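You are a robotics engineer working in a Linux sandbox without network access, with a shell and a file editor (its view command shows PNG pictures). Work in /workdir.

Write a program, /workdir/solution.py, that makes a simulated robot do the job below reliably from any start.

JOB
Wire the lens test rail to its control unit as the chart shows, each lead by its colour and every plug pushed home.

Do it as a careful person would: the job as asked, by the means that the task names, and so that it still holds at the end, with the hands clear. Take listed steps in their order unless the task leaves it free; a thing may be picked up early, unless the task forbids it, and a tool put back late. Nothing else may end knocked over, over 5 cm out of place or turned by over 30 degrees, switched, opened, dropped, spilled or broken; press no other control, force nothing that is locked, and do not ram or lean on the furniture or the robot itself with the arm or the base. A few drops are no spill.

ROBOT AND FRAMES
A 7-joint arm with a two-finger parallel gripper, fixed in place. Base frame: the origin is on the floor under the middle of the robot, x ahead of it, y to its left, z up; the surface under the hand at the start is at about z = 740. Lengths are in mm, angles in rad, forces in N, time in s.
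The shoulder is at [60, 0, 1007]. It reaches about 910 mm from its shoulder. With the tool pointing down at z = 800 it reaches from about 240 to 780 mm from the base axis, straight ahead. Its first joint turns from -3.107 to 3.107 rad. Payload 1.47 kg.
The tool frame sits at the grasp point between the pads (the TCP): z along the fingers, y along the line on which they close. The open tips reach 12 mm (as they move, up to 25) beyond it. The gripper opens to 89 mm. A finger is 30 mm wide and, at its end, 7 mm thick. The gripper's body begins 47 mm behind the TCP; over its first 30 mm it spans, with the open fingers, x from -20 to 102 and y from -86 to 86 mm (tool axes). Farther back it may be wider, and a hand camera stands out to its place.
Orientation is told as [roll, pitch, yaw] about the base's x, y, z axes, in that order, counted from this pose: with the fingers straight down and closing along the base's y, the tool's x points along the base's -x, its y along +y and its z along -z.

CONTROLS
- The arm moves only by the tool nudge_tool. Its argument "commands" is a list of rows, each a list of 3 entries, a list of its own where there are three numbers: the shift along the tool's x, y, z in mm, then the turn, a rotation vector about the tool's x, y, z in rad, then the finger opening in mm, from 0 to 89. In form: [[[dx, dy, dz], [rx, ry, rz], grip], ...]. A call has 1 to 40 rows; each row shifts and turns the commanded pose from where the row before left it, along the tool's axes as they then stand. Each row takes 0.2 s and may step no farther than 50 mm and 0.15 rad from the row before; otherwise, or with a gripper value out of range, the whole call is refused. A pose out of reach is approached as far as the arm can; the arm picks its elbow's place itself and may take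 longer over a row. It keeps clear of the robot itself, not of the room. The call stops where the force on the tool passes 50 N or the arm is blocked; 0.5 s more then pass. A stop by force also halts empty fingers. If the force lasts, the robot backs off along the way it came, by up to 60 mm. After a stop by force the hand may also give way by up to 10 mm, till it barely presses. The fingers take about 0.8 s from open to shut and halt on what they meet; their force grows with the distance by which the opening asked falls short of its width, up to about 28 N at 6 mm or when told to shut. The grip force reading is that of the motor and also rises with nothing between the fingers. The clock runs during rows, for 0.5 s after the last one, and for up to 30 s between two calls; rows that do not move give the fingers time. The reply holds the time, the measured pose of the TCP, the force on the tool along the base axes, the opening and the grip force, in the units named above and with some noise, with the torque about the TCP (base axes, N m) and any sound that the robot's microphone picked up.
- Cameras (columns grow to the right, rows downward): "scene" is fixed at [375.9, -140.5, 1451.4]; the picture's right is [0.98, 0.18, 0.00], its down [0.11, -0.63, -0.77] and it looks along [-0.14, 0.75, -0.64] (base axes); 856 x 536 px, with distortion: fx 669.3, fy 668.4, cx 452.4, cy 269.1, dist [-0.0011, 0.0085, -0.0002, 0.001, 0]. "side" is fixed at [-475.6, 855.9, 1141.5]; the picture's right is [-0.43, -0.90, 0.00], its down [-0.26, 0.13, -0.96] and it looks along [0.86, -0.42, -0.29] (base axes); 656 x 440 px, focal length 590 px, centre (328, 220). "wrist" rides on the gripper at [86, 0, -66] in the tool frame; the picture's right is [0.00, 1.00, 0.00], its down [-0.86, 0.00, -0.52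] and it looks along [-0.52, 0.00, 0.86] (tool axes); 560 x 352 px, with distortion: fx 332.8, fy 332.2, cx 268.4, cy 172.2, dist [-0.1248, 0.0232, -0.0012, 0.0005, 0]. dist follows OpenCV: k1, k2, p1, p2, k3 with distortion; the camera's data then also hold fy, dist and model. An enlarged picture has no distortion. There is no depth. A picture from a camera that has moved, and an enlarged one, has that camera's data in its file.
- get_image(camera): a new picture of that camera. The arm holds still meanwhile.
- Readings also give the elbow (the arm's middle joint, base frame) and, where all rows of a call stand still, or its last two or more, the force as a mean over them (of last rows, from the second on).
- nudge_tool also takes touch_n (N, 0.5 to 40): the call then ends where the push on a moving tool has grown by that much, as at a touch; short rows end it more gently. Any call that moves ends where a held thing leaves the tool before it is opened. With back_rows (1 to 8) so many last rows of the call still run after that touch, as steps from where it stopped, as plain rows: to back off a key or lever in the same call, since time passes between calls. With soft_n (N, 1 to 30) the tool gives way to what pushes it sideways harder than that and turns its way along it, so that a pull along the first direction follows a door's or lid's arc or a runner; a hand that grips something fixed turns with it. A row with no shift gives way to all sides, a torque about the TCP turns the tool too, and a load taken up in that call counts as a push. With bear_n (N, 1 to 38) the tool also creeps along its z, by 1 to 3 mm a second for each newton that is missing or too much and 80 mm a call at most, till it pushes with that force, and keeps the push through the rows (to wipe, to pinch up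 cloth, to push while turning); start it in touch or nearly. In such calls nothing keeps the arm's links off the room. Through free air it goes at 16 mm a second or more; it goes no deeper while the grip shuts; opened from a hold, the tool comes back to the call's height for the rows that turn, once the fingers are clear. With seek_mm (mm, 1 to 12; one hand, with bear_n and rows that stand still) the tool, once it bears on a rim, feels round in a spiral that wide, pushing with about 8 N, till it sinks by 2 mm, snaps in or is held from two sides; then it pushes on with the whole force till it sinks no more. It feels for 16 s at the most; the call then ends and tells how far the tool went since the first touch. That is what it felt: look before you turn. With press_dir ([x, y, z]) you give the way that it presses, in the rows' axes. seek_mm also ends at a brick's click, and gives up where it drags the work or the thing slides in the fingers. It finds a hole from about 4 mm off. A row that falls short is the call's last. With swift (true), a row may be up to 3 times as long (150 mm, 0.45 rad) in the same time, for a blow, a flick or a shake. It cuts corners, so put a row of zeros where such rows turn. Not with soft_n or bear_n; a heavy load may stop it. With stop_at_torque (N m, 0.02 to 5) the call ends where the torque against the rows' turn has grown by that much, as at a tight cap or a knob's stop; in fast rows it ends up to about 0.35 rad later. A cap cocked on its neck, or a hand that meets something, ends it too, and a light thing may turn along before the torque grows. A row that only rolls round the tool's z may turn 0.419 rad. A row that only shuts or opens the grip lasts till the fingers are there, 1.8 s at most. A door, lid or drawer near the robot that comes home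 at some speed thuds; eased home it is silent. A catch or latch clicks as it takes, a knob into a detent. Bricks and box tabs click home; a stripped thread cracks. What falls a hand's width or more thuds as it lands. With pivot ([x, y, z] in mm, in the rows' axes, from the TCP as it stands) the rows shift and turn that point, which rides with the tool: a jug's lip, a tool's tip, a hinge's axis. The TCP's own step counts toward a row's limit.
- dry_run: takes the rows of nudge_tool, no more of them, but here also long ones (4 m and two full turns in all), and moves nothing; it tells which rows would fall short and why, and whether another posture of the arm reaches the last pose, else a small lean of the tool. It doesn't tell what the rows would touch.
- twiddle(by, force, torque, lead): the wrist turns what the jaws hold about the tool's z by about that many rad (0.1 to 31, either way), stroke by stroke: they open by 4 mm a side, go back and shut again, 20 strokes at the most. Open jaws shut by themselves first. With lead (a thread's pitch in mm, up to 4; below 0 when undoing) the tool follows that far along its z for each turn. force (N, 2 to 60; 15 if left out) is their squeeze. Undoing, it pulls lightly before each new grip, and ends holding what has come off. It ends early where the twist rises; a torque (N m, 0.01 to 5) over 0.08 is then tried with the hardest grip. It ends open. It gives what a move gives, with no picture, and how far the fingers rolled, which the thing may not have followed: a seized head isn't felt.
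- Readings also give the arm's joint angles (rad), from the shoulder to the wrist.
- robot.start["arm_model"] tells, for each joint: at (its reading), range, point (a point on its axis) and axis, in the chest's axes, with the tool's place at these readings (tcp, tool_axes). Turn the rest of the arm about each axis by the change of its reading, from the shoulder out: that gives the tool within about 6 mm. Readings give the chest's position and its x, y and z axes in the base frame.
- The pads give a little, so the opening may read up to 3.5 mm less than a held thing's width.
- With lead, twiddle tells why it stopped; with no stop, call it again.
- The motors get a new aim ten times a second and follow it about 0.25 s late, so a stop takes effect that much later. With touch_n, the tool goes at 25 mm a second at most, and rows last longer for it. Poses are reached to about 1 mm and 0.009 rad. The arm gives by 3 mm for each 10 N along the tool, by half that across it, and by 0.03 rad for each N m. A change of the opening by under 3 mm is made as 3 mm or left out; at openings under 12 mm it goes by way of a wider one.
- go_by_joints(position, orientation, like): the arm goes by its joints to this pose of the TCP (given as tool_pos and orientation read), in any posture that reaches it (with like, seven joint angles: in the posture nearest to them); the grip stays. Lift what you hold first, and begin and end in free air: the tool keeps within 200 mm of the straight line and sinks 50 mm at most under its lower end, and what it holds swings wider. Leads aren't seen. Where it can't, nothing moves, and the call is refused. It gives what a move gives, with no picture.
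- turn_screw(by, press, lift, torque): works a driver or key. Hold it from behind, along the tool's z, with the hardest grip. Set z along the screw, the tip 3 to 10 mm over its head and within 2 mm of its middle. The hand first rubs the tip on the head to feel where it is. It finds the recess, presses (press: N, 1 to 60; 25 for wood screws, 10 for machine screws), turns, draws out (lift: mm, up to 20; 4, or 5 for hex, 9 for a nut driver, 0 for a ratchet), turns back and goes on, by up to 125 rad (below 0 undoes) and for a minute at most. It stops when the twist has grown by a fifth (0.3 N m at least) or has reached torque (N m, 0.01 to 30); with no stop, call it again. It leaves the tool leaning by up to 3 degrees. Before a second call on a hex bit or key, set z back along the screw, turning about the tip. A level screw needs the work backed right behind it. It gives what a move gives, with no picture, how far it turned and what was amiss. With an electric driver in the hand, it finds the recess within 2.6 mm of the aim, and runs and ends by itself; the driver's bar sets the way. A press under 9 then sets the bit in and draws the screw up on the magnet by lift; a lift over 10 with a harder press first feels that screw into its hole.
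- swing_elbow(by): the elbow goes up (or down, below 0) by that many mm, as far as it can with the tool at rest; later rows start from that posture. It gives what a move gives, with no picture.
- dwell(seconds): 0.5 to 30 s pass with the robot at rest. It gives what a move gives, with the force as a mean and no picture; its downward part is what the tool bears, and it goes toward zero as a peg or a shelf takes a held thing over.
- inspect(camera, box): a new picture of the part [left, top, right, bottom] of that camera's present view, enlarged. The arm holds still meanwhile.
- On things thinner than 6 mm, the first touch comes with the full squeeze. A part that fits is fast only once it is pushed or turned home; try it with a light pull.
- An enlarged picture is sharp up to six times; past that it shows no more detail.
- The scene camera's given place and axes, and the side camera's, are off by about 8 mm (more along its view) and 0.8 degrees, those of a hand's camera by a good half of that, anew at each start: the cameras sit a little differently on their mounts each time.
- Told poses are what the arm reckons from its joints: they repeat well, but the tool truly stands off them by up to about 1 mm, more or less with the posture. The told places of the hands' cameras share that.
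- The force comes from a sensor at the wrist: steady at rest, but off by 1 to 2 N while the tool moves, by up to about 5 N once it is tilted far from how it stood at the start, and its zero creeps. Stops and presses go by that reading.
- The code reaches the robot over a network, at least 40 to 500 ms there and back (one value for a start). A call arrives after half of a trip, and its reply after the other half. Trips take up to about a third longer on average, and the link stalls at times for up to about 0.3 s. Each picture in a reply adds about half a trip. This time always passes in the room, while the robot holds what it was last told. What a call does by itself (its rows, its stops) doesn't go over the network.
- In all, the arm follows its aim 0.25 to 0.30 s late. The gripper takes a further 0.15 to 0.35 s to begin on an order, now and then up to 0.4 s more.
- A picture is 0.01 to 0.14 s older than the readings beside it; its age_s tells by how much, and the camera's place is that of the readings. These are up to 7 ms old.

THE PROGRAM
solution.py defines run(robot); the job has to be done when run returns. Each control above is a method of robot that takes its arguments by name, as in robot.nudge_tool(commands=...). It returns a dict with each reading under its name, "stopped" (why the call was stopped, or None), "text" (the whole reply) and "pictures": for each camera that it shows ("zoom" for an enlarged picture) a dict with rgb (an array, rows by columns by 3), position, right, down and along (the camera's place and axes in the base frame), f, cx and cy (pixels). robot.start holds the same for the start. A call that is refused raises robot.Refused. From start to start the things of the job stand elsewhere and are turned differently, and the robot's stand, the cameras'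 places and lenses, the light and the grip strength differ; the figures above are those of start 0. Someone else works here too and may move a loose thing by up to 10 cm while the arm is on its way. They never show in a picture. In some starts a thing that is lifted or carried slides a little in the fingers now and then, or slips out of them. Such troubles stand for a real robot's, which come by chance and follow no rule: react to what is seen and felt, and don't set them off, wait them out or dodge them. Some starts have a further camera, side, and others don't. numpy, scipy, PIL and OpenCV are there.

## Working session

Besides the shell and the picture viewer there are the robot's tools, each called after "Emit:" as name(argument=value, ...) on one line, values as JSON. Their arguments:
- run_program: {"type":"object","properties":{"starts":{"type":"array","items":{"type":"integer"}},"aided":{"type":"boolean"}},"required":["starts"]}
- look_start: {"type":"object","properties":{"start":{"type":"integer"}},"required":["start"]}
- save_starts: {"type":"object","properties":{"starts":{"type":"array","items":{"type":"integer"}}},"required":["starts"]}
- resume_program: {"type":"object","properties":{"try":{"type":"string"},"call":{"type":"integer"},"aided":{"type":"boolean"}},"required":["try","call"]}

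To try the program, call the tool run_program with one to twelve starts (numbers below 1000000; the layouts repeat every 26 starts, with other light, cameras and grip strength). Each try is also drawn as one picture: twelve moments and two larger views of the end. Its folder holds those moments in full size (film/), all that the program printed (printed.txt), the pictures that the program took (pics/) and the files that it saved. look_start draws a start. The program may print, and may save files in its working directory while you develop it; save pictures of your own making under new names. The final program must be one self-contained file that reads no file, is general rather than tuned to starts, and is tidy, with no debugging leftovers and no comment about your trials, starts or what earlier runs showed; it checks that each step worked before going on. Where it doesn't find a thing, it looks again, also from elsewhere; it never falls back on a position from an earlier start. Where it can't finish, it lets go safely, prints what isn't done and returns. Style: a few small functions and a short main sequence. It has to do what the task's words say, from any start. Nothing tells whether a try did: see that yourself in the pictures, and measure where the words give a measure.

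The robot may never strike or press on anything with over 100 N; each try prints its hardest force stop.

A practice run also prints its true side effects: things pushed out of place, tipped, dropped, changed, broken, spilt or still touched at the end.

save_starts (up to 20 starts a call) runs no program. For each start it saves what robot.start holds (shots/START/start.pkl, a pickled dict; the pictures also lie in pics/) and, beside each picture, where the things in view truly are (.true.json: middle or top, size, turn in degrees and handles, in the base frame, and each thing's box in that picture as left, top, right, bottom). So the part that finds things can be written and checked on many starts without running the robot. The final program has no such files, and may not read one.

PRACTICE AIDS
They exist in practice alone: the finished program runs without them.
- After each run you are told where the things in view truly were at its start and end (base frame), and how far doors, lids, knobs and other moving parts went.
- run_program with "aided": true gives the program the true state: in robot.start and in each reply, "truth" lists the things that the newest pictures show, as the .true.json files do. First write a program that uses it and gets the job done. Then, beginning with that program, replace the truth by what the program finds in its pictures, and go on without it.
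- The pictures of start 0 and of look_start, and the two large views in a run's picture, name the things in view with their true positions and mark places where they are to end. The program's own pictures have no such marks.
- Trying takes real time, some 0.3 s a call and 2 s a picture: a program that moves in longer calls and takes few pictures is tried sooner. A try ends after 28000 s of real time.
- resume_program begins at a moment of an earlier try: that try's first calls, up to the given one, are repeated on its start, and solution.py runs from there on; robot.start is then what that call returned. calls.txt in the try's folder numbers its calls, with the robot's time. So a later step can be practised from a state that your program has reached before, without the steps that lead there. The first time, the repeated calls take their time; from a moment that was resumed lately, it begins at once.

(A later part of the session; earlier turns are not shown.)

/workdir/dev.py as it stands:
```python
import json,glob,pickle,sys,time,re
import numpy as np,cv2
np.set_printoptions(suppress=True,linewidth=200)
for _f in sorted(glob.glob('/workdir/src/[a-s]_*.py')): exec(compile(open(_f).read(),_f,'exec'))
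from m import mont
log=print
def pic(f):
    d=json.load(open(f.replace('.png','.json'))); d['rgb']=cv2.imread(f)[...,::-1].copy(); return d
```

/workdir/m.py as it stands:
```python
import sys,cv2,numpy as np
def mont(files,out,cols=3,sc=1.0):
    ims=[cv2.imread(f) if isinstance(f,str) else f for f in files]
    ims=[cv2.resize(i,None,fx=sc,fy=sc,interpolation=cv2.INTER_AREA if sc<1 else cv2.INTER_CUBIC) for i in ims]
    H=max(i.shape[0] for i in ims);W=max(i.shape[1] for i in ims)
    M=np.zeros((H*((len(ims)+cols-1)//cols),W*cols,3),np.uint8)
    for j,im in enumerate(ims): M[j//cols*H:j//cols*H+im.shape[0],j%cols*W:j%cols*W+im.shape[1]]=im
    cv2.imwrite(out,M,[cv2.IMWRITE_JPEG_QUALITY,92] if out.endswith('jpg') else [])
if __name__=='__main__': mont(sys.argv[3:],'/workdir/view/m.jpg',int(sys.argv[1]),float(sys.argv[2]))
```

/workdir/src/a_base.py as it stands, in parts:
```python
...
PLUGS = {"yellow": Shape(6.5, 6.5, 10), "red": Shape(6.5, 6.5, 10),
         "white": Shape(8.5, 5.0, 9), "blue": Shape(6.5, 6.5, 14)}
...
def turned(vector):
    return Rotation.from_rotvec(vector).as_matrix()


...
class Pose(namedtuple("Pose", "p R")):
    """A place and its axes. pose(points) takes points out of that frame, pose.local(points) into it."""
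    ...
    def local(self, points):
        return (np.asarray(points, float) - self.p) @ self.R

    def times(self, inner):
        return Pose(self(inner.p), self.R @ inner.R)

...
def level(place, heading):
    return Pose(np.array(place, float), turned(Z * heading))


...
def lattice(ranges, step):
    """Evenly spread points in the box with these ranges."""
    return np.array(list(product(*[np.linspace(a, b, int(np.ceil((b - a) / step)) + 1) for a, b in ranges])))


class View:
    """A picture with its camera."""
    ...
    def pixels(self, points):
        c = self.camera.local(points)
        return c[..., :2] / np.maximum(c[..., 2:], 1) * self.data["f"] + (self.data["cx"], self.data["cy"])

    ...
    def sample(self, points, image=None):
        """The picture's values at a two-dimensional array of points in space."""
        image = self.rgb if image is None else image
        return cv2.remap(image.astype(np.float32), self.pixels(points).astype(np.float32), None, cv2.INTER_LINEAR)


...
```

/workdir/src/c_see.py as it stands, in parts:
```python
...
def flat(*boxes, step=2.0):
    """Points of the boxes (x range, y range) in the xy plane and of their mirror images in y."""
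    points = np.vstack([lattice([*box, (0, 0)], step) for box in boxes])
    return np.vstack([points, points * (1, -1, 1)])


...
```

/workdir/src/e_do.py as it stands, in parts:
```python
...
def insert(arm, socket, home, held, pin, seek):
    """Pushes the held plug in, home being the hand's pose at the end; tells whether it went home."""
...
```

```bash
cd /workdir && grep -v "  cand\|   \. " runs/013_start6/log.txt | cut -c1-170; ls runs/013_start6 | head -100 | tr '\n' ' '; ls runs/013_start6/film
```

```text
[3 5.1] rough [619. 166. 740.] 1.6 [593.8 160.7 740. ] 0.3 0.808535580773368
[21 32.8] fit 20 20 0.14 [594.27 163.05 740.  ] -0.02 [ 2.2442  1.3557 -0.5748  0.0089 -0.001  -0.0053]
[21 32.8] fit 20 20 0.17 [594.22 163.04 740.  ] -0.01 [ 1.9901  1.674  -0.4399  0.0099 -0.0002 -0.005 ]
[21 32.8] fit 20 20 0.13 [594.26 163.   740.  ] -0.02 [ 1.9656  1.3229 -0.5335  0.0088 -0.     -0.0049]
[28 44.7] close yellow PORT 1 [-44.2  23.1   6.5] 82.0 0.9 0.09 0.0
[33 54.9] touched -0.73
[34 56.6] width 12.5
[38 63.0] in hand [-32.6  -1.1] [1.4 0.1] 12.5
[41 67.9] before [-13.9  -0.1   0.8]
[42 71.8] push 19 [ 1.   0.4 -1.9] [-19.1  -2.7   5.3] snap
[52 86.5] close red LAMP [-55.2  87.    6.5] -90.8 0.89 0.09 0.1
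[57 95.9] touched -0.69
[58 97.6] width 12.8
[61 102.0] in hand [-32.6  -1.1] None 0.0
[68 115.6] TROUBLE the red plug slipped or did not go into LAMP
[72 119.5] free place [-185.  110.    4.] -39.0 36.0
[72 119.5] haul red 6.0 [-52. 142.   6.]
[80 136.3] touched -0.53
[81 137.8] width 12.8
[94 161.0] close yellow WHEEL [-90.4  28.1   6.5] 77.2 0.88 0.09 0.0
[99 170.4] touched -0.56
[100 172.0] width 12.8
[104 177.9] in hand [-32.4  -0.9] [1.7 0.4] 12.8
[111 192.3] TROUBLE the yellow plug slipped or did not go into WHEEL
[118 201.5] close red LAMP [-98.8  97.6   6.5] -63.4 0.9 0.09 0.1
[123 210.7] touched -0.25
[124 212.3] width 12.8
[128 217.8] in hand [-31.9  -0.1] [ 0.  -1.1] 13.1
[131 222.6] before [-13.8  -0.2   0.3]
[132 226.5] push 19 [ 1.7  0.5 -1.1] [-18.4  -9.5   4.6] snap
[142 243.1] close white PORT 3 [-164.5   71.4    5. ] 95.6 0.89 0.09 0.0
[147 252.3] touched -0.05
[148 254.0] width 17.3
[152 260.2] in hand [-34.3   2.5] [0.9 0.6] 17.3
[155 265.1] before [-12.8   0.1  -0. ]
[156 268.9] push 19 [-0.2  0.8 -0.4] [-18.8  -1.4   8. ] snap
[166 286.2] close yellow WHEEL [-83.1  41.7   6.5] 92.4 0.86 0.09 0.0
[171 295.8] touched -0.63
[172 297.3] width 12.8
[176 303.9] in hand [-40.3  -1.3] [2.8 0.6] 12.8
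[183 318.9] TROUBLE the yellow plug slipped or did not go into WHEEL
[190 329.4] close yellow WHEEL [-79.4  41.9   6.5] 82.1 0.86 0.09 0.0
[195 338.9] touched -0.93
[196 340.6] width 12.8
[200 347.2] in hand [-39.1  -0.8] [2.4 0.9] 12.8
[207 362.5] TROUBLE the yellow plug slipped or did not go into WHEEL
[214 372.4] close yellow WHEEL [-74.3  42.4   6.5] 70.7 0.85 0.09 0.0
[219 381.9] touched -1.03
[220 383.6] width 13.1
[224 389.6] in hand [-39.6  -2.5] [1.4 0.8] 13.1
[227 394.5] before [-14.3   0.8   0.3]
[228 398.4] push 19 [-4.6  0.7  0.3] [-17.8  -7.4   5.7] 
[229 402.3] push 26 [-2.   0.7 -1.6] [-26.1 -10.7   7.8] 
[233 409.3] in hand [-39.6  -2.5] [ 1.9 -1.3] 12.8
[240 424.7] TROUBLE the yellow plug slipped or did not go into WHEEL
[247 434.2] close yellow WHEEL [-74.   41.9   6.5] 68.3 0.86 0.09 0.0
[252 443.8] touched -0.83
[253 445.3] width 13.1
[257 451.3] in hand [-36.8  -0.5] [1.1 0.5] 13.1
[260 456.2] before [-14.    0.6   0.8]
[261 460.1] push 19 [-6.   0.7  0.5] [-20.2  -8.4   6.9] 
[262 464.0] push 26 [-4.9  0.8 -0.5] [-26.3 -11.    8.4] 
[266 470.9] in hand [-36.8  -0.5] [ 1.5 -0.9] 12.8
[273 486.2] TROUBLE the yellow plug slipped or did not go into WHEEL
[280 495.4] close yellow WHEEL [-73.4  43.2   6.5] 65.9 0.86 0.09 0.0
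[285 505.3] touched -0.79
[286 506.8] width 12.8
[290 512.7] in hand [-37.8  -0.9] [1.8 0.7] 12.8
[297 527.5] TROUBLE the yellow plug slipped or did not go into WHEEL
[304 537.0] close yellow WHEEL [-71.7  43.    6.5] 61.8 0.86 0.09 0.0
[309 546.5] touched -0.59
[310 547.9] width 12.8
[314 553.6] in hand [-39.3  -1.4] [1.5 0.5] 12.8
[321 568.0] TROUBLE the yellow plug slipped or did not go into WHEEL
[328 577.2] close yellow WHEEL [-70.4  42.1   6.5] 58.7 0.86 0.09 0.0
[333 587.0] touched -0.59
[334 588.5] width 12.8
[338 594.1] in hand [-39.3  -1.6] [1.3 0.5] 12.8
[341 599.1] before [-13.7   0.1   0.5]
[342 603.0] push 19 [-5.2  0.3  1.7] [-18.5  -7.7   8.8] 
[343 606.8] push 26 [-5.1  0.5  1.5] [-26.3 -11.2  11. ] 
[347 614.0] in hand [-39.3  -1.6] [1.4 0.4] 12.8
[350 618.9] before [-13.7   0.2  -0.2]
[351 636.9] push 19 [-5.1 -0.2  4.4] [-7.4  7.   0.4] 
[352 640.7] push 26 [-3.6  0.3  4.1] [-26.4  -1.2   8. ] 
[361 659.9] TROUBLE the yellow plug slipped or did not go into WHEEL
[368 669.3] close blue MOTOR [-174.9  155.4    6.5] -110.1 0.89 0.09 0.0
[373 679.1] touched -0.35
[374 680.6] width 12.8
[378 687.2] in hand [-32.3   0.4] [ 1.1 -0.7] 12.8
[381 692.2] before [-17.9   0.2   0.3]
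[382 696.2] push 19 [ 1.6  0.5 -0.8] [-18.6  -6.1   6.9] snap
[392 711.4] close red PORT 2 [-191.6   99.6    6.5] -59.5 0.89 0.09 0.0
[397 720.5] touched -0.05
[398 722.0] width 12.8
[402 727.2] in hand [-32.7  -1.3] [ 0.7 -0.3] 12.8
[405 732.1] before [-13.9  -0.1   0.5]
[406 736.0] push 19 [ 1.7  0.6 -0.3] [-19.2  -2.    8.2] snap
[416 751.0] close blue PORT 4 [-213.3  175.     6.5] -94.0 0.89 0.09 -0.0
[421 760.6] touched -0.05
[422 762.0] width 12.8
[426 768.8] in hand [-32.9   0.3] [ 2.1 -1.5] 12.8
[433 784.0] TROUBLE the blue plug slipped or did not go into PORT 4
[437 788.1] free place [-165.  110.    4.] 115.0 39.0
[437 788.1] haul yellow 84.0 [-115.  -29.    4.]
[445 803.5] touched 0.0
[446 805.2] width 2.9
[459 828.7] close white CAMERA [-201.6   77.5    5. ] 41.8 0.91 0.09 0.0
[464 838.4] touched -0.25
[465 839.8] width 17.3
[469 844.5] in hand [-34.2   2.5] [0.6 0.2] 17.3
[472 849.4] before [-12.6   0.5  -0.2]
[473 853.2] push 19 [0.2 0.6 0.1] [-18.2  -5.7   7.4] snap
[480 863.2] TROUBLE no free place to take hold of the yellow lead
[484 866.7] TROUBLE no free place to take hold of the yellow lead
[488 870.1] TROUBLE no free place to take hold of the yellow lead
[492 873.5] TROUBLE no free place to take hold of the yellow lead
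[495 877.9] gap WHEEL None
[498 881.2] gap PORT 1 [-29.   -0.3]
[501 884.9] gap LAMP [-28.4   0.9]
[504 888.8] gap PORT 2 [-29.   -0.1]
[507 892.2] gap CAMERA [-28.9  11.6]
[510 895.6] gap PORT 3 [-29.1  11.5]
[513 900.6] gap MOTOR [-28.7   0.4]
[516 904.5] gap PORT 4 None
calls.txt film film.png log.txt pic003.pkl pic006.pkl pic009.pkl pic012.pkl pic015.pkl pic018.pkl pic021.pkl pic024.pkl pic025.pkl pic028.pkl pic035.pkl pic038.pkl pic048.pkl pic049.pkl pic052.pkl pic059.pkl pic071.pkl pic072.pkl pic075.pkl pic090.pkl pic091.pkl pic094.pkl pic101.pkl pic104.pkl pic114.pkl pic115.pkl pic118.pkl pic125.pkl pic128.pkl pic138.pkl pic139.pkl pic142.pkl pic149.pkl pic152.pkl pic162.pkl pic163.pkl pic166.pkl pic173.pkl pic176.pkl pic186.pkl pic187.pkl pic190.pkl pic197.pkl pic200.pkl pic210.pkl pic211.pkl pic214.pkl pic221.pkl pic224.pkl pic233.pkl pic243.pkl pic244.pkl pic247.pkl pic254.pkl pic257.pkl pic266.pkl pic276.pkl pic277.pkl pic280.pkl pic287.pkl pic290.pkl pic300.pkl pic301.pkl pic304.pkl pic311.pkl pic314.pkl pic324.pkl pic325.pkl pic328.pkl pic335.pkl pic338.pkl pic347.pkl pic364.pkl pic365.pkl pic368.pkl pic375.pkl pic378.pkl pic388.pkl pic389.pkl pic392.pkl pic399.pkl pic402.pkl pic412.pkl pic413.pkl pic416.pkl pic423.pkl pic426.pkl pic436.pkl pic437.pkl pic440.pkl pic455.pkl pic456.pkl pic459.pkl pic466.pkl pic469.pkl pic479.pkl 00_0s.png
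01_38s.png
02_78s.png
03_119s.png
04_164s.png
05_229s.png
06_286s.png
07_398s.png
08_550s.png
09_681s.png
10_796s.png
11_905s.png
```

View /workdir/start0/pics/000_scene.png

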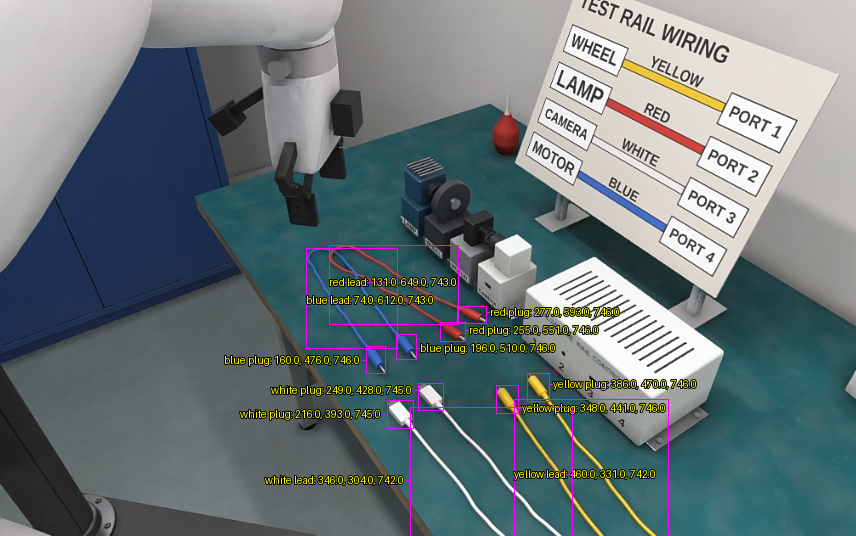

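```bash
cd /workdir && cat > pk.py <<'E'
import sys,pickle,cv2
from m import mont
run=sys.argv[1]; cols=int(sys.argv[2]); sc=float(sys.argv[3])
ims=[]
for n in sys.argv[4:]:
    im=pickle.load(open(f'runs/{run}/pic{int(n):03d}.pkl','rb'))['rgb'][...,::-1].copy()
    cv2.putText(im,n,(8,40),0,1.3,(255,0,255),3); ims.append(im)
print([i.shape for i in ims][:3])
mont(ims,'view/m.jpg',cols,sc)
E
python3 pk.py 013_start6 6 0.42 35 38 101 104 173 176 221 224 233 335 338 347 375 378 423 426 149 152
```

```text
[(350, 560, 3), (350, 560, 3), (350, 560, 3)]
```

View /workdir/view/m.jpg

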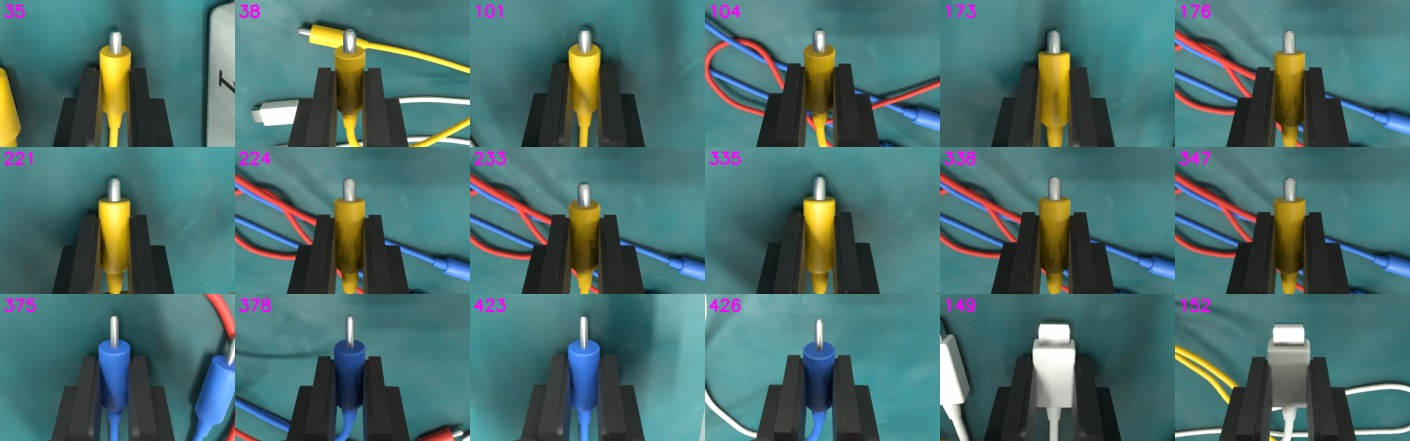

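```bash
cd /workdir && python3 pk.py 013_start6 4 0.62 94 166 214 328 101 173 221 335 && cp view/m.jpg view/a.jpg && python3 m.py 2 0.9 runs/013_start6/film/06_286s.png runs/013_start6/film/08_550s.png runs/013_start6/film/07_398s.png runs/013_start6/film/11_905s.png
```

```text
[(350, 560, 3), (350, 560, 3), (350, 560, 3)]
```

View /workdir/view/a.jpg

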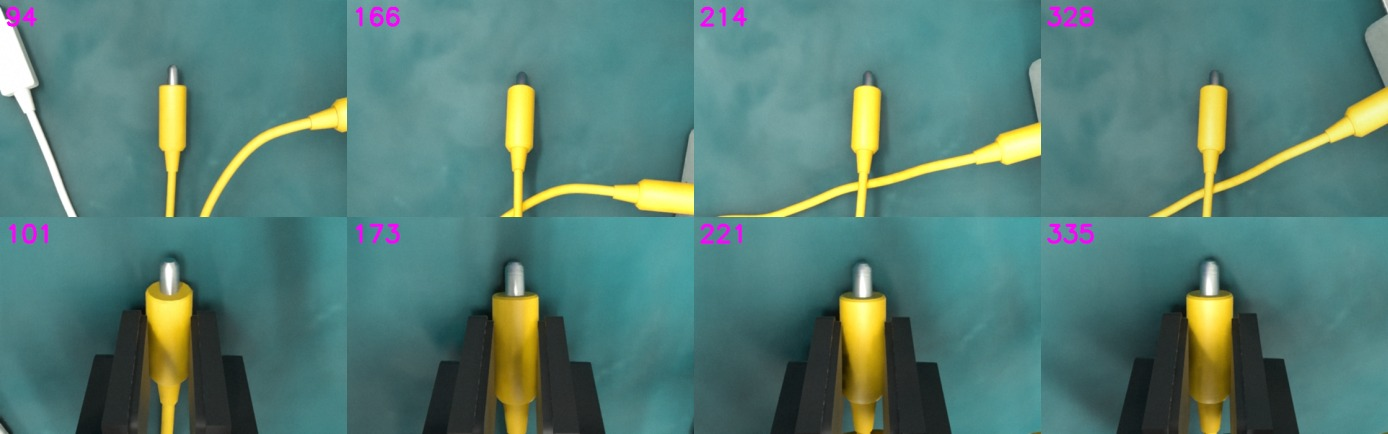

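View /workdir/view/m.jpg

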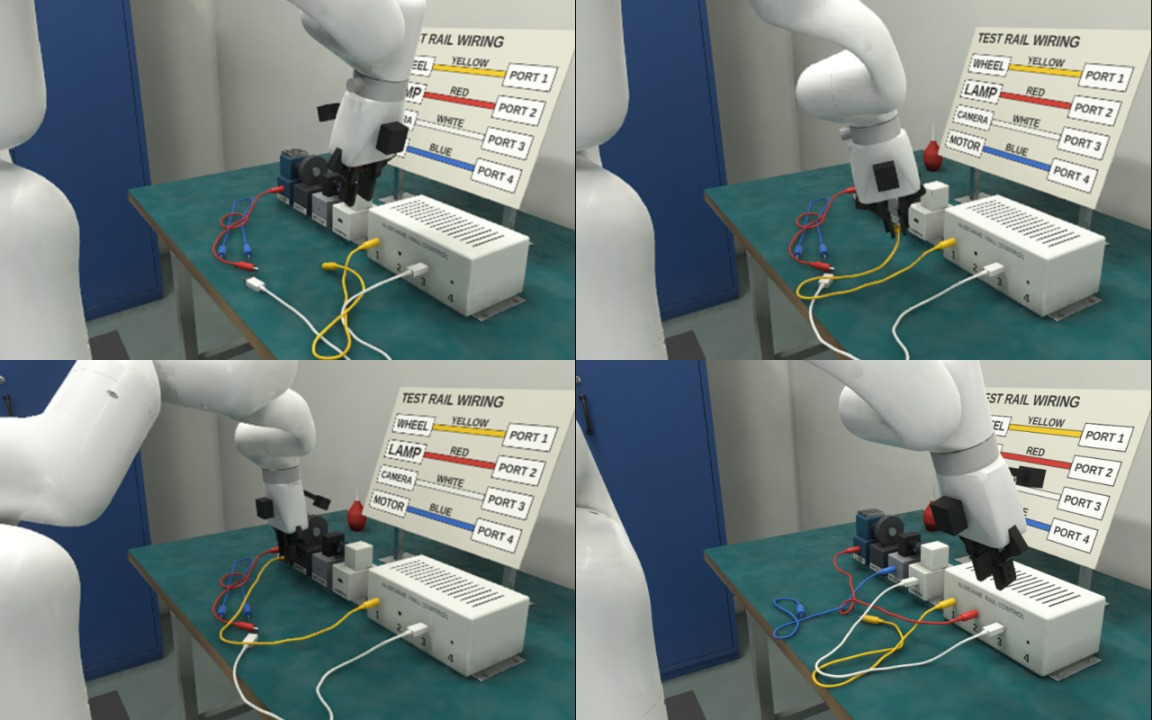

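```bash
cd /workdir && python3 - <<'E'
import pickle,cv2
from m import mont
ims=[]
for n in (101,104,176,125,128,375,378,149,152,469):
    im=pickle.load(open(f'runs/013_start6/pic{n:03d}.pkl','rb'))['rgb'][...,::-1].copy()[20:350,200:360]
    ims.append(im)
mont(ims,'view/m.jpg',5,1.8)
d=pickle.load(open(f'runs/013_start6/pic101.pkl','rb')); print({k:v for k,v in d.items() if k!='rgb'})
E
python3 pk.py 013_start6 2 1.2 479 480 && cp view/m.jpg view/b.jpg; python3 - <<'E'
import pickle,cv2,sys
sys.path.insert(0,'/workdir')
from m import mont
ims=[]
for n in (101,104,176,125,128,375,378,149,152,469):
    im=pickle.load(open(f'/workdir/runs/013_start6/pic{n:03d}.pkl','rb'))['rgb'][...,::-1].copy()[20:350,200:360]
    ims.append(im)
mont(ims,'/workdir/view/m.jpg',5,1.8)
E
```

```text
{'position': array([507.2, 248.1, 841.8]), 'right': array([ 0.9702, -0.22  ,  0.1019]), 'down': array([-0.2424, -0.8675,  0.4343]), 'along': array([-0.0072, -0.4461, -0.895 ]), 'f': 644.6, 'cx': 281.9, 'cy': 70.5, 'age_s': 0.087}
[(350, 560, 3), (350, 560, 3)]
```

View /workdir/view/m.jpg

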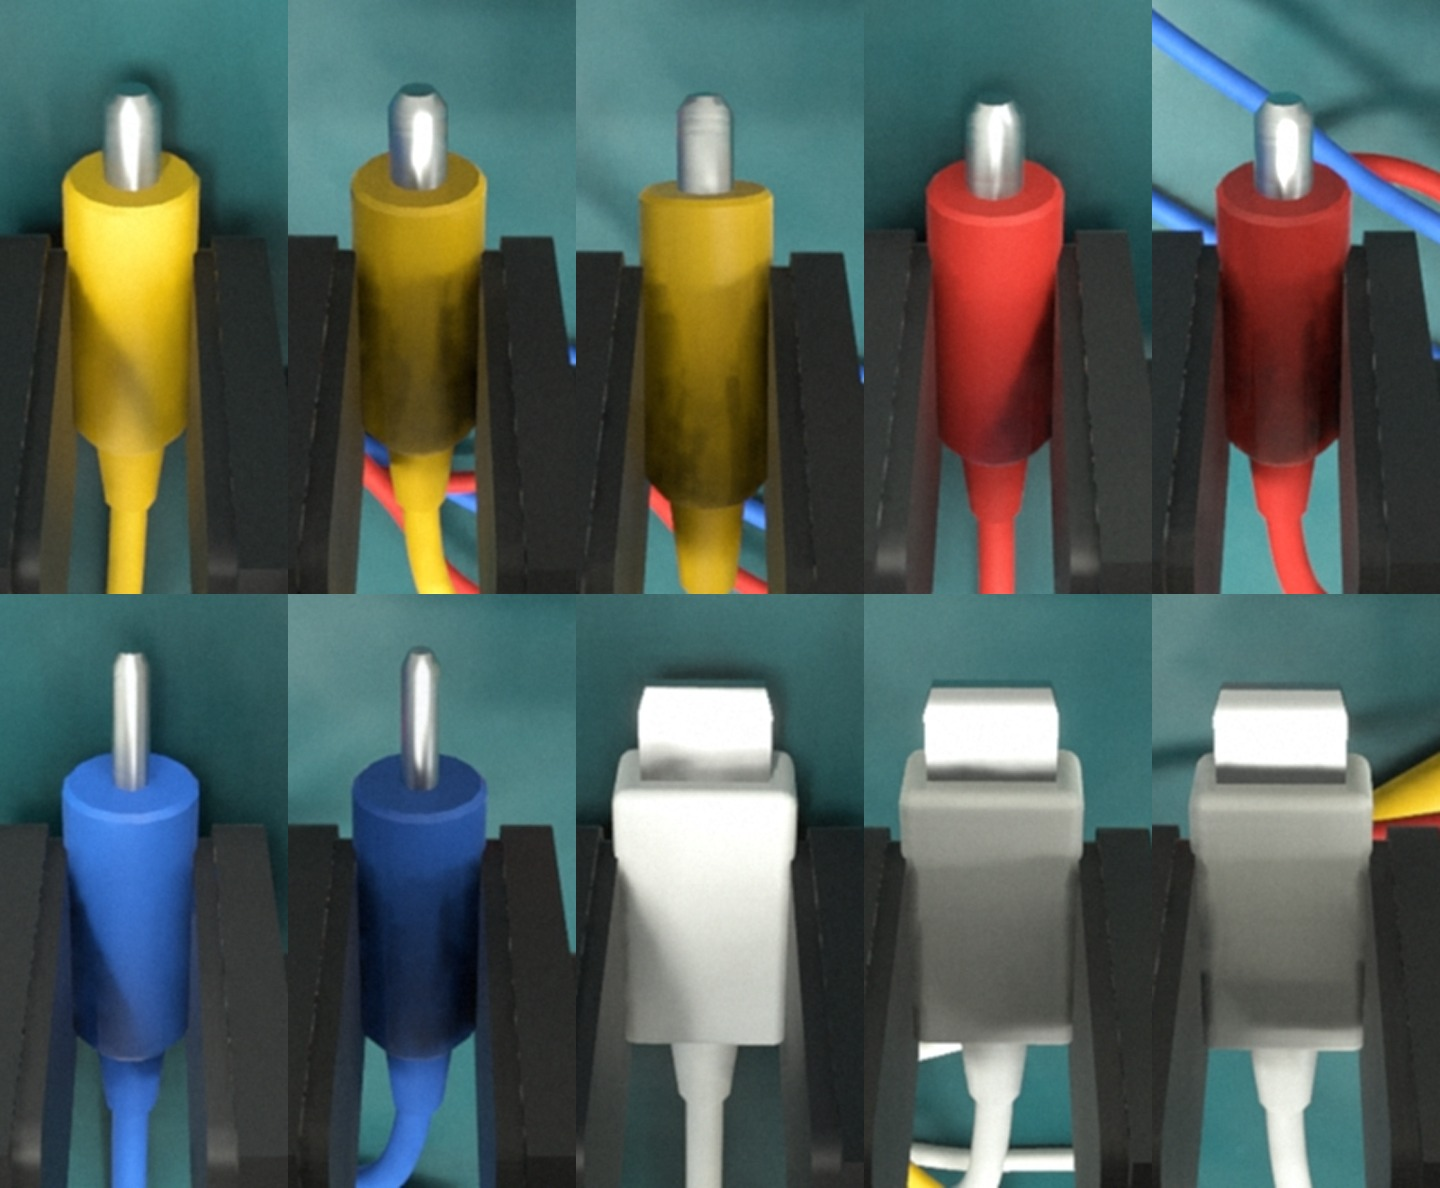

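View /workdir/view/b.jpg

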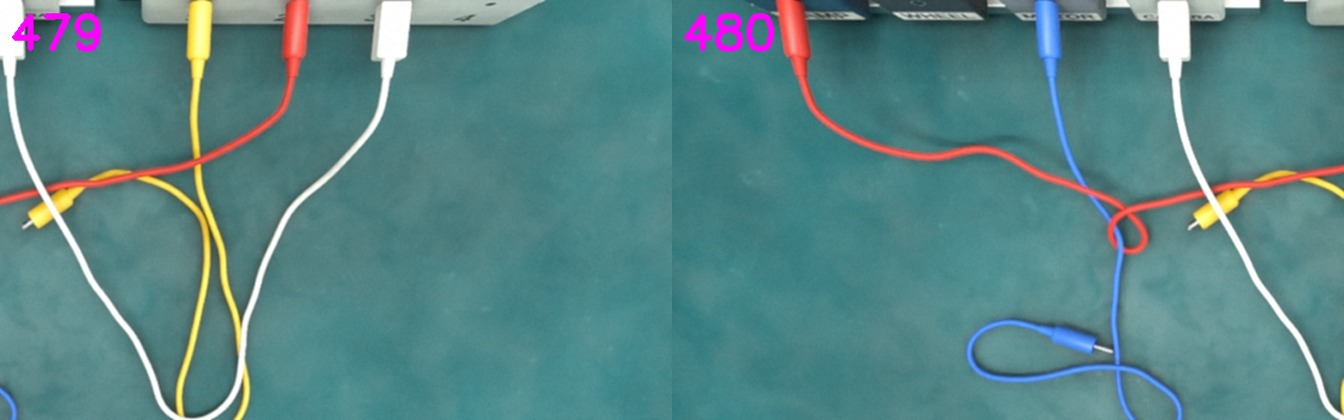

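```bash
cd /workdir && cat > h1.py <<'E'
from dev import *
def dataset(run):
    p,R,me=pickle.load(open(f'runs/{run}/rig.pkl','rb')); rig=Pose(p,R)
    out=[];cur=None
    for l in open(f'runs/{run}/log.txt'):
        m=re.match(r'\[(\d+) [\d.]+\] close (\w+) (\w+(?: \d)?) \[(.*?)\] (\S+)',l)
        if m: cur=(m[2],level(rig(np.array(m[4].split(),float)),rig.heading+np.radians(float(m[5])))); first=None; grip=False; continue
        if re.match(r'\[\d+ [\d.]+\] width',l) and cur: grip=True; continue
        if 'TROUBLE' in l or 'snap' in l: cur=None
        m=re.match(r'\[(\d+) [\d.]+\]    \. inspect',l)
        if m and cur and grip:
            v=View(pickle.load(open(f'runs/{run}/pic{int(m[1]):03d}.pkl','rb')),me)
            isfirst=first is None
            if isfirst: first=Pose(v.camera.local(cur[1].p),v.camera.R.T@cur[1].R)
            out.append((int(m[1]),cur[0],isfirst,v,v.camera.times(first)))
    return out
if __name__=='__main__':
    D=dataset('013_start6')
    print([(n,c,f) for n,c,f,v,p in D])
    ims=[]
    for n,c,f,v,p in D:
        if n in (101,125,375,149,466):
            # rectified at axis plane and overlay
            sc=5
            im=cv2.resize(v.rgb[...,::-1],None,fx=sc,fy=sc,interpolation=cv2.INTER_CUBIC)
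            def dr(P,col=(255,0,255)):
                for q in v.pixels(p(P)): cv2.circle(im,tuple(np.int32(np.round((q+0.5)*sc-0.5))),1,col,-1)
            a=np.linspace(0,2*np.pi,60)
            w,h,pin=PLUGS[c]
            def ring(x,r): return np.c_[0*a+x,r*np.cos(a),r*np.sin(a)]
            def rect(x,w,h): return np.vstack([lattice([(x,x),(-w,w),(-h,h)],[99][0])[:0],*[lattice([(x,x),(-w,w),(s*h,s*h)],0.7) for s in(1,-1)],*[lattice([(x,x),(s*w,s*w),(-h,h)],0.7) for s in(1,-1)]])
            if c!='white':
                r=1.75 if c=='blue' else 2.75
                for x,rr in((0,6.5),(0,r),(pin,r),(-30,6.5),(-40,2.6)): dr(ring(x,rr))
            else:
                for x,ww,hh in((0,w,h),(0,6,2.25),(pin,6,2.25),(-30,w,h)): dr(rect(x,ww,hh))
            ims.append(im[50*sc:330*sc,222*sc:338*sc])
    mont(ims,'view/m.jpg',5,0.6)
E
python3 h1.py
```

```text
[(35, 'yellow', True), (38, 'yellow', False), (59, 'red', True), (101, 'yellow', True), (104, 'yellow', False), (125, 'red', True), (128, 'red', False), (149, 'white', True), (152, 'white', False), (173, 'yellow', True), (176, 'yellow', False), (197, 'yellow', True), (200, 'yellow', False), (221, 'yellow', True), (224, 'yellow', False), (233, 'yellow', False), (254, 'yellow', True), (257, 'yellow', False), (266, 'yellow', False), (287, 'yellow', True), (290, 'yellow', False), (311, 'yellow', True), (314, 'yellow', False), (335, 'yellow', True), (338, 'yellow', False), (347, 'yellow', False), (375, 'blue', True), (378, 'blue', False), (399, 'red', True), (402, 'red', False), (423, 'blue', True), (426, 'blue', False), (466, 'white', True), (469, 'white', False)]
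```

View /workdir/view/m.jpg

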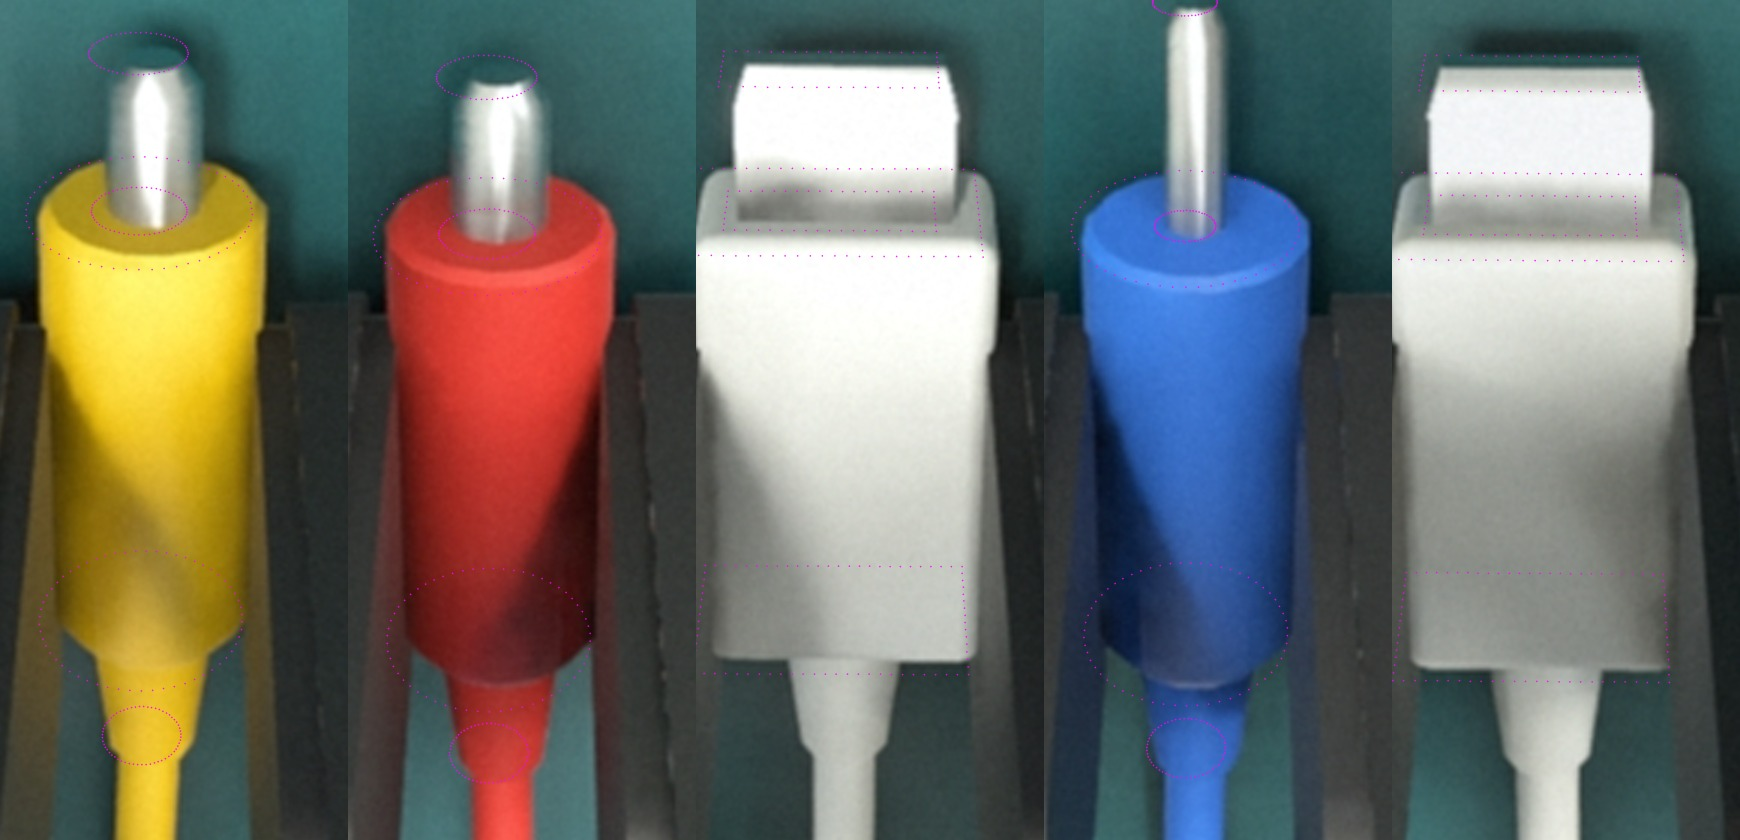

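```bash
cd /workdir && cat > h2.py <<'E'
from h1 import *
def arc(x, radius, side, spread=(0.0,0.9)):
    a=np.linspace(*spread,6); a=np.r_[a,-a]
    return np.column_stack([x+0*a, radius*np.sin(a), side*radius*np.cos(a)])
def bar(x,z,ys):
    return flat(((x,x),ys),step=(ys[1]-ys[0])/5+1e-6)+Z*z
def rail(xs,y,z=0):
    return flat((xs,(y,y)),step=(xs[1]-xs[0])/5+1e-6)+Z*z
def outline(colour):
    w,h,pin=PLUGS[colour]
    if colour=='white':
        across=dict(low=bar(-0.3,-4.7,(6.6,7.4)),root=bar(0,2.25,(1,5)),tip=bar(9,1.2,(1,4.5)),rear=bar(-29.7,4.7,(1,7)),top=bar(-0.3,4.7,(1,7)))
        along=dict(side=rail((-5,-1.5),8.5,4),pin=rail((1,6),6,2.25),body=rail((-27,-10),8.3,4),relief=rail((-39,-37),2.9))
    else:
        r=1.75 if colour=='blue' else 2.75
        across=dict(low=arc(-0.6,6.3,-1,(0.55,1.1)),root=arc(0,r,1),tip=arc(pin,r*0.6,1),rear=arc(-29.2,6.5,1),top=arc(0,5.7,1))
        along=dict(side=rail((-5,-1.5),6.5),pin=rail((2,pin-3),r),body=rail((-27,-10),6.3),relief=rail((-39,-37),2.9))
    return across,along
def edge_maps(view,blur):
    im=cv2.GaussianBlur(view.rgb.astype(np.float32),(0,0),blur)
    light=cv2.GaussianBlur(im.mean(2),(0,0),6)+40
    return [np.sqrt(np.linalg.norm(g,axis=2)*blur/light) for g in np.gradient(im,axis=(0,1))]
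def poses(plug,G):
    R=turned(G[:,3:]*Y)
    return G[:,:3]@plug.R.T+plug.p, plug.R@R
def score(view,maps,model,plug,G,each=False):
    p,R=poses(plug,G); out={}
    for m,groups in zip(maps,model):
        for k,P in groups.items():
            out[k]=view.sample(P@R.transpose(0,2,1)+p[:,None],m).mean(1)
    return out if each else np.mean(list(out.values()),0)
def fit(view,colour,plug,fixed=False):
    model=outline(colour)
    ray=plug.local(view.camera.p); ray/=np.linalg.norm(ray); ac=np.cross(Y,ray)
    B=np.array([[*ac,0],[*ray*3,0],[0,1,0,0],[0,0,0,0.05]])
    if fixed: B[1]=0;B[3]=0
    G=lattice([(-9,9),(-2,2),(-1,1),(-10,10)],1)@B
    for step,blur in((0.6,3),(0.4,2),(0.25,1.5),(0.15,1),(0.1,1),(0.05,1),(0.03,1)):
        maps=edge_maps(view,blur)
        s=score(view,maps,model,plug,G)
        best=G[np.argsort(-s)[:12]]
        G=(best[:,None]+lattice([(-1,1)]*4,1)@B*step).reshape(-1,4)
    s=score(view,maps,model,plug,G); g=G[s.argmax()]
    return g,s.max(),maps,model
if __name__=='__main__':
    D=dataset('013_start6')
    for n,c,f,v,p in D:
        if f and n in(35,59,101,125,149,375,399,423,466):
            g,s,maps,model=fit(v,c,p,True)
            txt=''
            t=np.arange(-1,1.01,0.04)
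            for k in model[0]:
                e=score(v,maps,model,p,g+t[:,None]*(1,0,0,0),True)[k]; txt+=f' {k} {t[e.argmax()]:+.2f}({e.max():.2f})'
            pp,RR=poses(p,g[None]); q=Pose(pp[0],RR[0])
            for k,P in model[1].items():
                e=np.array([v.sample(q(P+np.sign(P[:,1:2])*Y*d)[None],maps[1]).mean() for d in t]); txt+=f' {k} {t[e.argmax()]:+.2f}({e.max():.2f})'
            print(n,c[:3],g[:3].round(1),txt)
E
python3 h2.py
```

```text
35 yel [ 0.2 -0.7 -0.1]  low +0.20(0.42) root -0.16(0.36) tip -0.96(0.60) rear +0.72(0.23) top -0.20(0.40) side +0.32(0.57) pin -0.04(0.40) body +0.12(0.36) relief +0.36(0.50)
59 red [ 0.1 -0.3 -0.1]  low +0.24(0.44) root -0.12(0.40) tip -0.80(0.58) rear +0.20(0.30) top -0.16(0.29) side +0.24(0.56) pin -0.32(0.43) body -0.04(0.39) relief +0.28(0.44)
101 yel [ 0.4 -0.8 -0.2]  low +0.24(0.52) root -0.16(0.36) tip -0.88(0.56) rear +0.48(0.26) top -0.16(0.41) side +0.12(0.66) pin -0.28(0.37) body +0.00(0.36) relief +0.24(0.50)
125 red [ 0.8 -0.8 -0.5]  low +0.20(0.48) root -0.04(0.37) tip -0.72(0.63) rear +0.44(0.34) top -0.12(0.32) side +0.12(0.60) pin -0.68(0.40) body -0.16(0.40) relief +0.32(0.45)
149 whi [ 0.4 -0.8 -0.2]  low -0.20(0.39) root -1.00(0.35) tip +0.16(0.64) rear -0.20(0.44) top +0.68(0.37) side +0.12(0.74) pin +0.12(0.50) body -0.44(0.33) relief +0.24(0.51)
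375 blu [ 0.1 -0.7 -0.1]  low +0.36(0.53) root +0.04(0.30) tip -0.20(0.62) rear +1.00(0.28) top -0.04(0.28) side +0.08(0.59) pin -0.20(0.49) body -0.12(0.34) relief +0.20(0.36)
399 red [-0.1 -1.1  0.1]  low +0.20(0.51) root -0.16(0.39) tip -0.96(0.65) rear +1.00(0.31) top -0.28(0.31) side +0.12(0.63) pin -0.72(0.43) body -0.16(0.39) relief +0.12(0.43)
423 blu [ 0.1  0.5 -0.1]  low +0.32(0.49) root +0.04(0.33) tip -0.16(0.59) rear +0.72(0.27) top -0.04(0.29) side +0.08(0.56) pin -0.20(0.45) body -0.12(0.34) relief +0.04(0.31)
466 whi [ 0.4 -0.7 -0.2]  low -0.12(0.36) root -0.92(0.35) tip +0.44(0.61) rear -0.24(0.42) top +0.80(0.35) side +0.12(0.73) pin +0.12(0.52) body -0.68(0.29) relief +0.28(0.49)
```

```bash
cd /workdir && cat > h3.py <<'E'
import h2
from h2 import *
def outline(colour):
    w,h,pin=PLUGS[colour]
    if colour=='white':
        across=dict(low=bar(-0.45,-4.7,(6.6,7.4)),tip=bar(9.3,1.2,(1,4.5)),rear=bar(-29.9,4.7,(1,7)),top=bar(0,4.2,(1,7)))
        along=dict(side=rail((-5,-1.5),8.6,4),pin=rail((1,6),6.1,2.25),relief=rail((-39,-37),3.15))
    else:
        r=1.75 if colour=='blue' else 2.75
        across=dict(low=arc(-0.35,6.3,-1,(0.55,1.1)),root=arc(-0.1,r,1),tip=arc(pin-0.2,1.1,1),rear=arc(-28.7,6.5,1,(0.3,1.0)),top=arc(-0.1,5.7,1))
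        along=dict(side=rail((-5,-1.5),6.6),body=rail((-27,-10),6.2),relief=rail((-39,-37),3.15))
    return across,along
h2.outline=outline
if __name__=='__main__':
    D=dataset('013_start6'); ims=[]
    for n,c,f,v,p in D:
        t=time.time()
        g,s,maps,model=fit(v,c,p)
        pp,RR=poses(p,g[None]); q=Pose(pp[0],RR[0])
        e=score(v,maps,model,p,g[None],True)
        print(n,c[:3],'F' if f else ' ',g[:3].round(1),np.degrees(g[3]).round(1),'tip',p.local(q(X*PLUGS[c].pin)).round(1),round(float(s),3),' '.join(f'{k}{x[0]:.2f}' for k,x in e.items()),round(time.time()-t,1))
E
python3 h3.py
```

```text
35 yel F [ 1.1 -0.4  1.3] -1.1 tip [11.1 -0.4  1.5] 0.371 low0.36 root0.35 tip0.18 rear0.23 top0.40 side0.58 body0.34 relief0.52 0.2
38 yel   [ 0.  -0.7 -0.4] -0.3 tip [10.  -0.7 -0.4] 0.357 low0.32 root0.35 tip0.25 rear0.32 top0.30 side0.40 body0.43 relief0.49 0.1
59 red F [ 1.  -0.6  2.6] -3.7 tip [11.  -0.6  3.3] 0.363 low0.38 root0.09 tip0.57 rear0.29 top0.23 side0.59 body0.37 relief0.37 0.2
101 yel F [ 0.8 -0.7  0.5] -0.3 tip [10.8 -0.7  0.6] 0.407 low0.50 root0.36 tip0.17 rear0.29 top0.40 side0.66 body0.36 relief0.51 0.1
104 yel   [-1.5 -1.  -2.8] -0.2 tip [ 8.5 -1.  -2.8] 0.368 low0.33 root0.28 tip0.44 rear0.32 top0.30 side0.45 body0.39 relief0.44 0.2
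125 red F [ 1.2 -0.7  1.3] -3.2 tip [11.2 -0.7  1.9] 0.396 low0.45 root0.10 tip0.64 rear0.37 top0.20 side0.60 body0.38 relief0.43 0.1
128 red   [-1.1 -0.7 -3. ] 0.8 tip [ 8.9 -0.7 -3.1] 0.408 low0.44 root0.33 tip0.37 rear0.44 top0.27 side0.46 body0.45 relief0.50 0.1
149 whi F [ 0.5 -0.8 -0.2] -0.1 tip [ 9.5 -0.8 -0.2] 0.51 low0.38 tip0.64 rear0.44 top0.36 side0.74 pin0.50 relief0.52 0.1
152 whi   [ 0.6 -0.8  0.1] -0.9 tip [ 9.6 -0.8  0.3] 0.406 low0.31 tip0.49 rear0.43 top0.26 side0.43 pin0.47 relief0.44 0.1
173 yel F [-2.4 -1.  -2.8] 20.2 tip [ 7.  -1.  -6.2] 0.318 low0.27 root0.40 tip0.40 rear0.12 top0.35 side0.44 body0.32 relief0.25 0.1
176 yel   [-5.4 -3.6 -8.3] 17.6 tip [  4.2  -3.6 -11.3] 0.309 low0.22 root0.40 tip0.46 rear0.10 top0.34 side0.33 body0.25 relief0.38 0.1
197 yel F [-2.  -1.2 -3.1] 18.2 tip [ 7.5 -1.2 -6.2] 0.317 low0.33 root0.43 tip0.31 rear0.12 top0.34 side0.41 body0.33 relief0.26 0.1
200 yel   [-4.7 -3.3 -8.1] 17.4 tip [  4.9  -3.3 -11.1] 0.287 low0.22 root0.39 tip0.40 rear0.11 top0.31 side0.32 body0.24 relief0.32 0.1
221 yel F [-1.2 -0.4  1.7] 16.0 tip [ 8.4 -0.4 -1.1] 0.34 low0.27 root0.43 tip0.38 rear0.20 top0.29 side0.60 body0.27 relief0.29 0.2
224 yel   [-5.9 -3.6 -7.5] 15.8 tip [  3.7  -3.6 -10.2] 0.302 low0.22 root0.39 tip0.48 rear0.11 top0.33 side0.33 body0.21 relief0.36 0.1
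233 yel   [-0.2  0.9  6.9] -0.0 tip [9.8 0.9 6.9] 0.349 low0.32 root0.23 tip0.53 rear0.34 top0.09 side0.42 body0.41 relief0.44 0.1
254 yel F [4.1 1.9 7.3] 2.9 tip [14.1  1.9  6.8] 0.349 low0.31 root0.34 tip0.49 rear0.28 top0.06 side0.53 body0.42 relief0.37 0.2
257 yel   [3.3 1.5 5.7] 3.4 tip [13.3  1.5  5.1] 0.309 low0.25 root0.24 tip0.46 rear0.28 top0.12 side0.37 body0.37 relief0.39 0.1
266 yel   [2.5 1.7 7. ] 1.0 tip [12.5  1.7  6.9] 0.336 low0.31 root0.28 tip0.52 rear0.27 top0.08 side0.40 body0.40 relief0.43 0.1
287 yel F [-3.5 -2.3 -6. ] 17.8 tip [ 6.  -2.3 -9.1] 0.33 low0.26 root0.43 tip0.48 rear0.15 top0.45 side0.44 body0.27 relief0.16 0.1
290 yel   [-3.8 -1.9 -7.3] 10.7 tip [ 6.  -1.9 -9.2] 0.305 low0.27 root0.39 tip0.42 rear0.11 top0.29 side0.30 body0.29 relief0.37 0.1
311 yel F [-2.3 -1.2 -1.6] 24.8 tip [ 6.8 -1.2 -5.8] 0.359 low0.29 root0.42 tip0.41 rear0.22 top0.39 side0.61 body0.22 relief0.31 0.1
314 yel   [-5.1 -2.3 -8.5] 13.6 tip [  4.7  -2.3 -10.9] 0.309 low0.30 root0.39 tip0.42 rear0.11 top0.27 side0.28 body0.27 relief0.44 0.1
335 yel F [-0.9  0.   0.2] 12.5 tip [ 8.8  0.  -2. ] 0.364 low0.35 root0.43 tip0.46 rear0.20 top0.29 side0.67 body0.35 relief0.17 0.1
338 yel   [2.7 1.6 7.1] 4.6 tip [12.7  1.6  6.3] 0.299 low0.25 root0.21 tip0.41 rear0.37 top0.07 side0.29 body0.36 relief0.42 0.1
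347 yel   [-5.5 -2.2 -7.9] 12.9 tip [  4.3  -2.2 -10.1] 0.311 low0.26 root0.40 tip0.47 rear0.13 top0.34 side0.33 body0.30 relief0.25 0.1
375 blu F [ 0.1 -0.6 -0.3] -0.2 tip [14.1 -0.6 -0.3] 0.412 low0.53 root0.30 tip0.62 rear0.28 top0.28 side0.60 body0.35 relief0.35 0.1
378 blu   [-0.6 -0.6 -1.5] 0.2 tip [13.4 -0.6 -1.5] 0.375 low0.40 root0.28 tip0.44 rear0.44 top0.30 side0.39 body0.42 relief0.32 0.1
399 red F [ 0.4 -1.1  1.9] -4.6 tip [10.4 -1.1  2.7] 0.404 low0.50 root0.10 tip0.66 rear0.34 top0.23 side0.60 body0.39 relief0.42 0.1
402 red   [-1.2 -1.2 -1.5] -0.4 tip [ 8.8 -1.2 -1.4] 0.398 low0.42 root0.36 tip0.24 rear0.47 top0.28 side0.47 body0.46 relief0.48 0.1
423 blu F [ 0.1  0.5 -0.2] -0.2 tip [14.1  0.5 -0.1] 0.395 low0.49 root0.33 tip0.59 rear0.25 top0.28 side0.56 body0.34 relief0.30 0.1
426 blu   [-0.8  0.5  0.4] -3.0 tip [13.2  0.4  1.1] 0.358 low0.33 root0.32 tip0.36 rear0.47 top0.28 side0.38 body0.43 relief0.29 0.2
466 whi F [ 0.6 -0.7 -0.1] 0.3 tip [ 9.6 -0.7 -0.1] 0.499 low0.36 tip0.61 rear0.42 top0.34 side0.74 pin0.54 relief0.48 0.1
469 whi   [ 0.6 -0.7  0.1] -0.2 tip [ 9.6 -0.7  0.2] 0.39 low0.31 tip0.50 rear0.31 top0.26 side0.43 pin0.50 relief0.42 0.1
```

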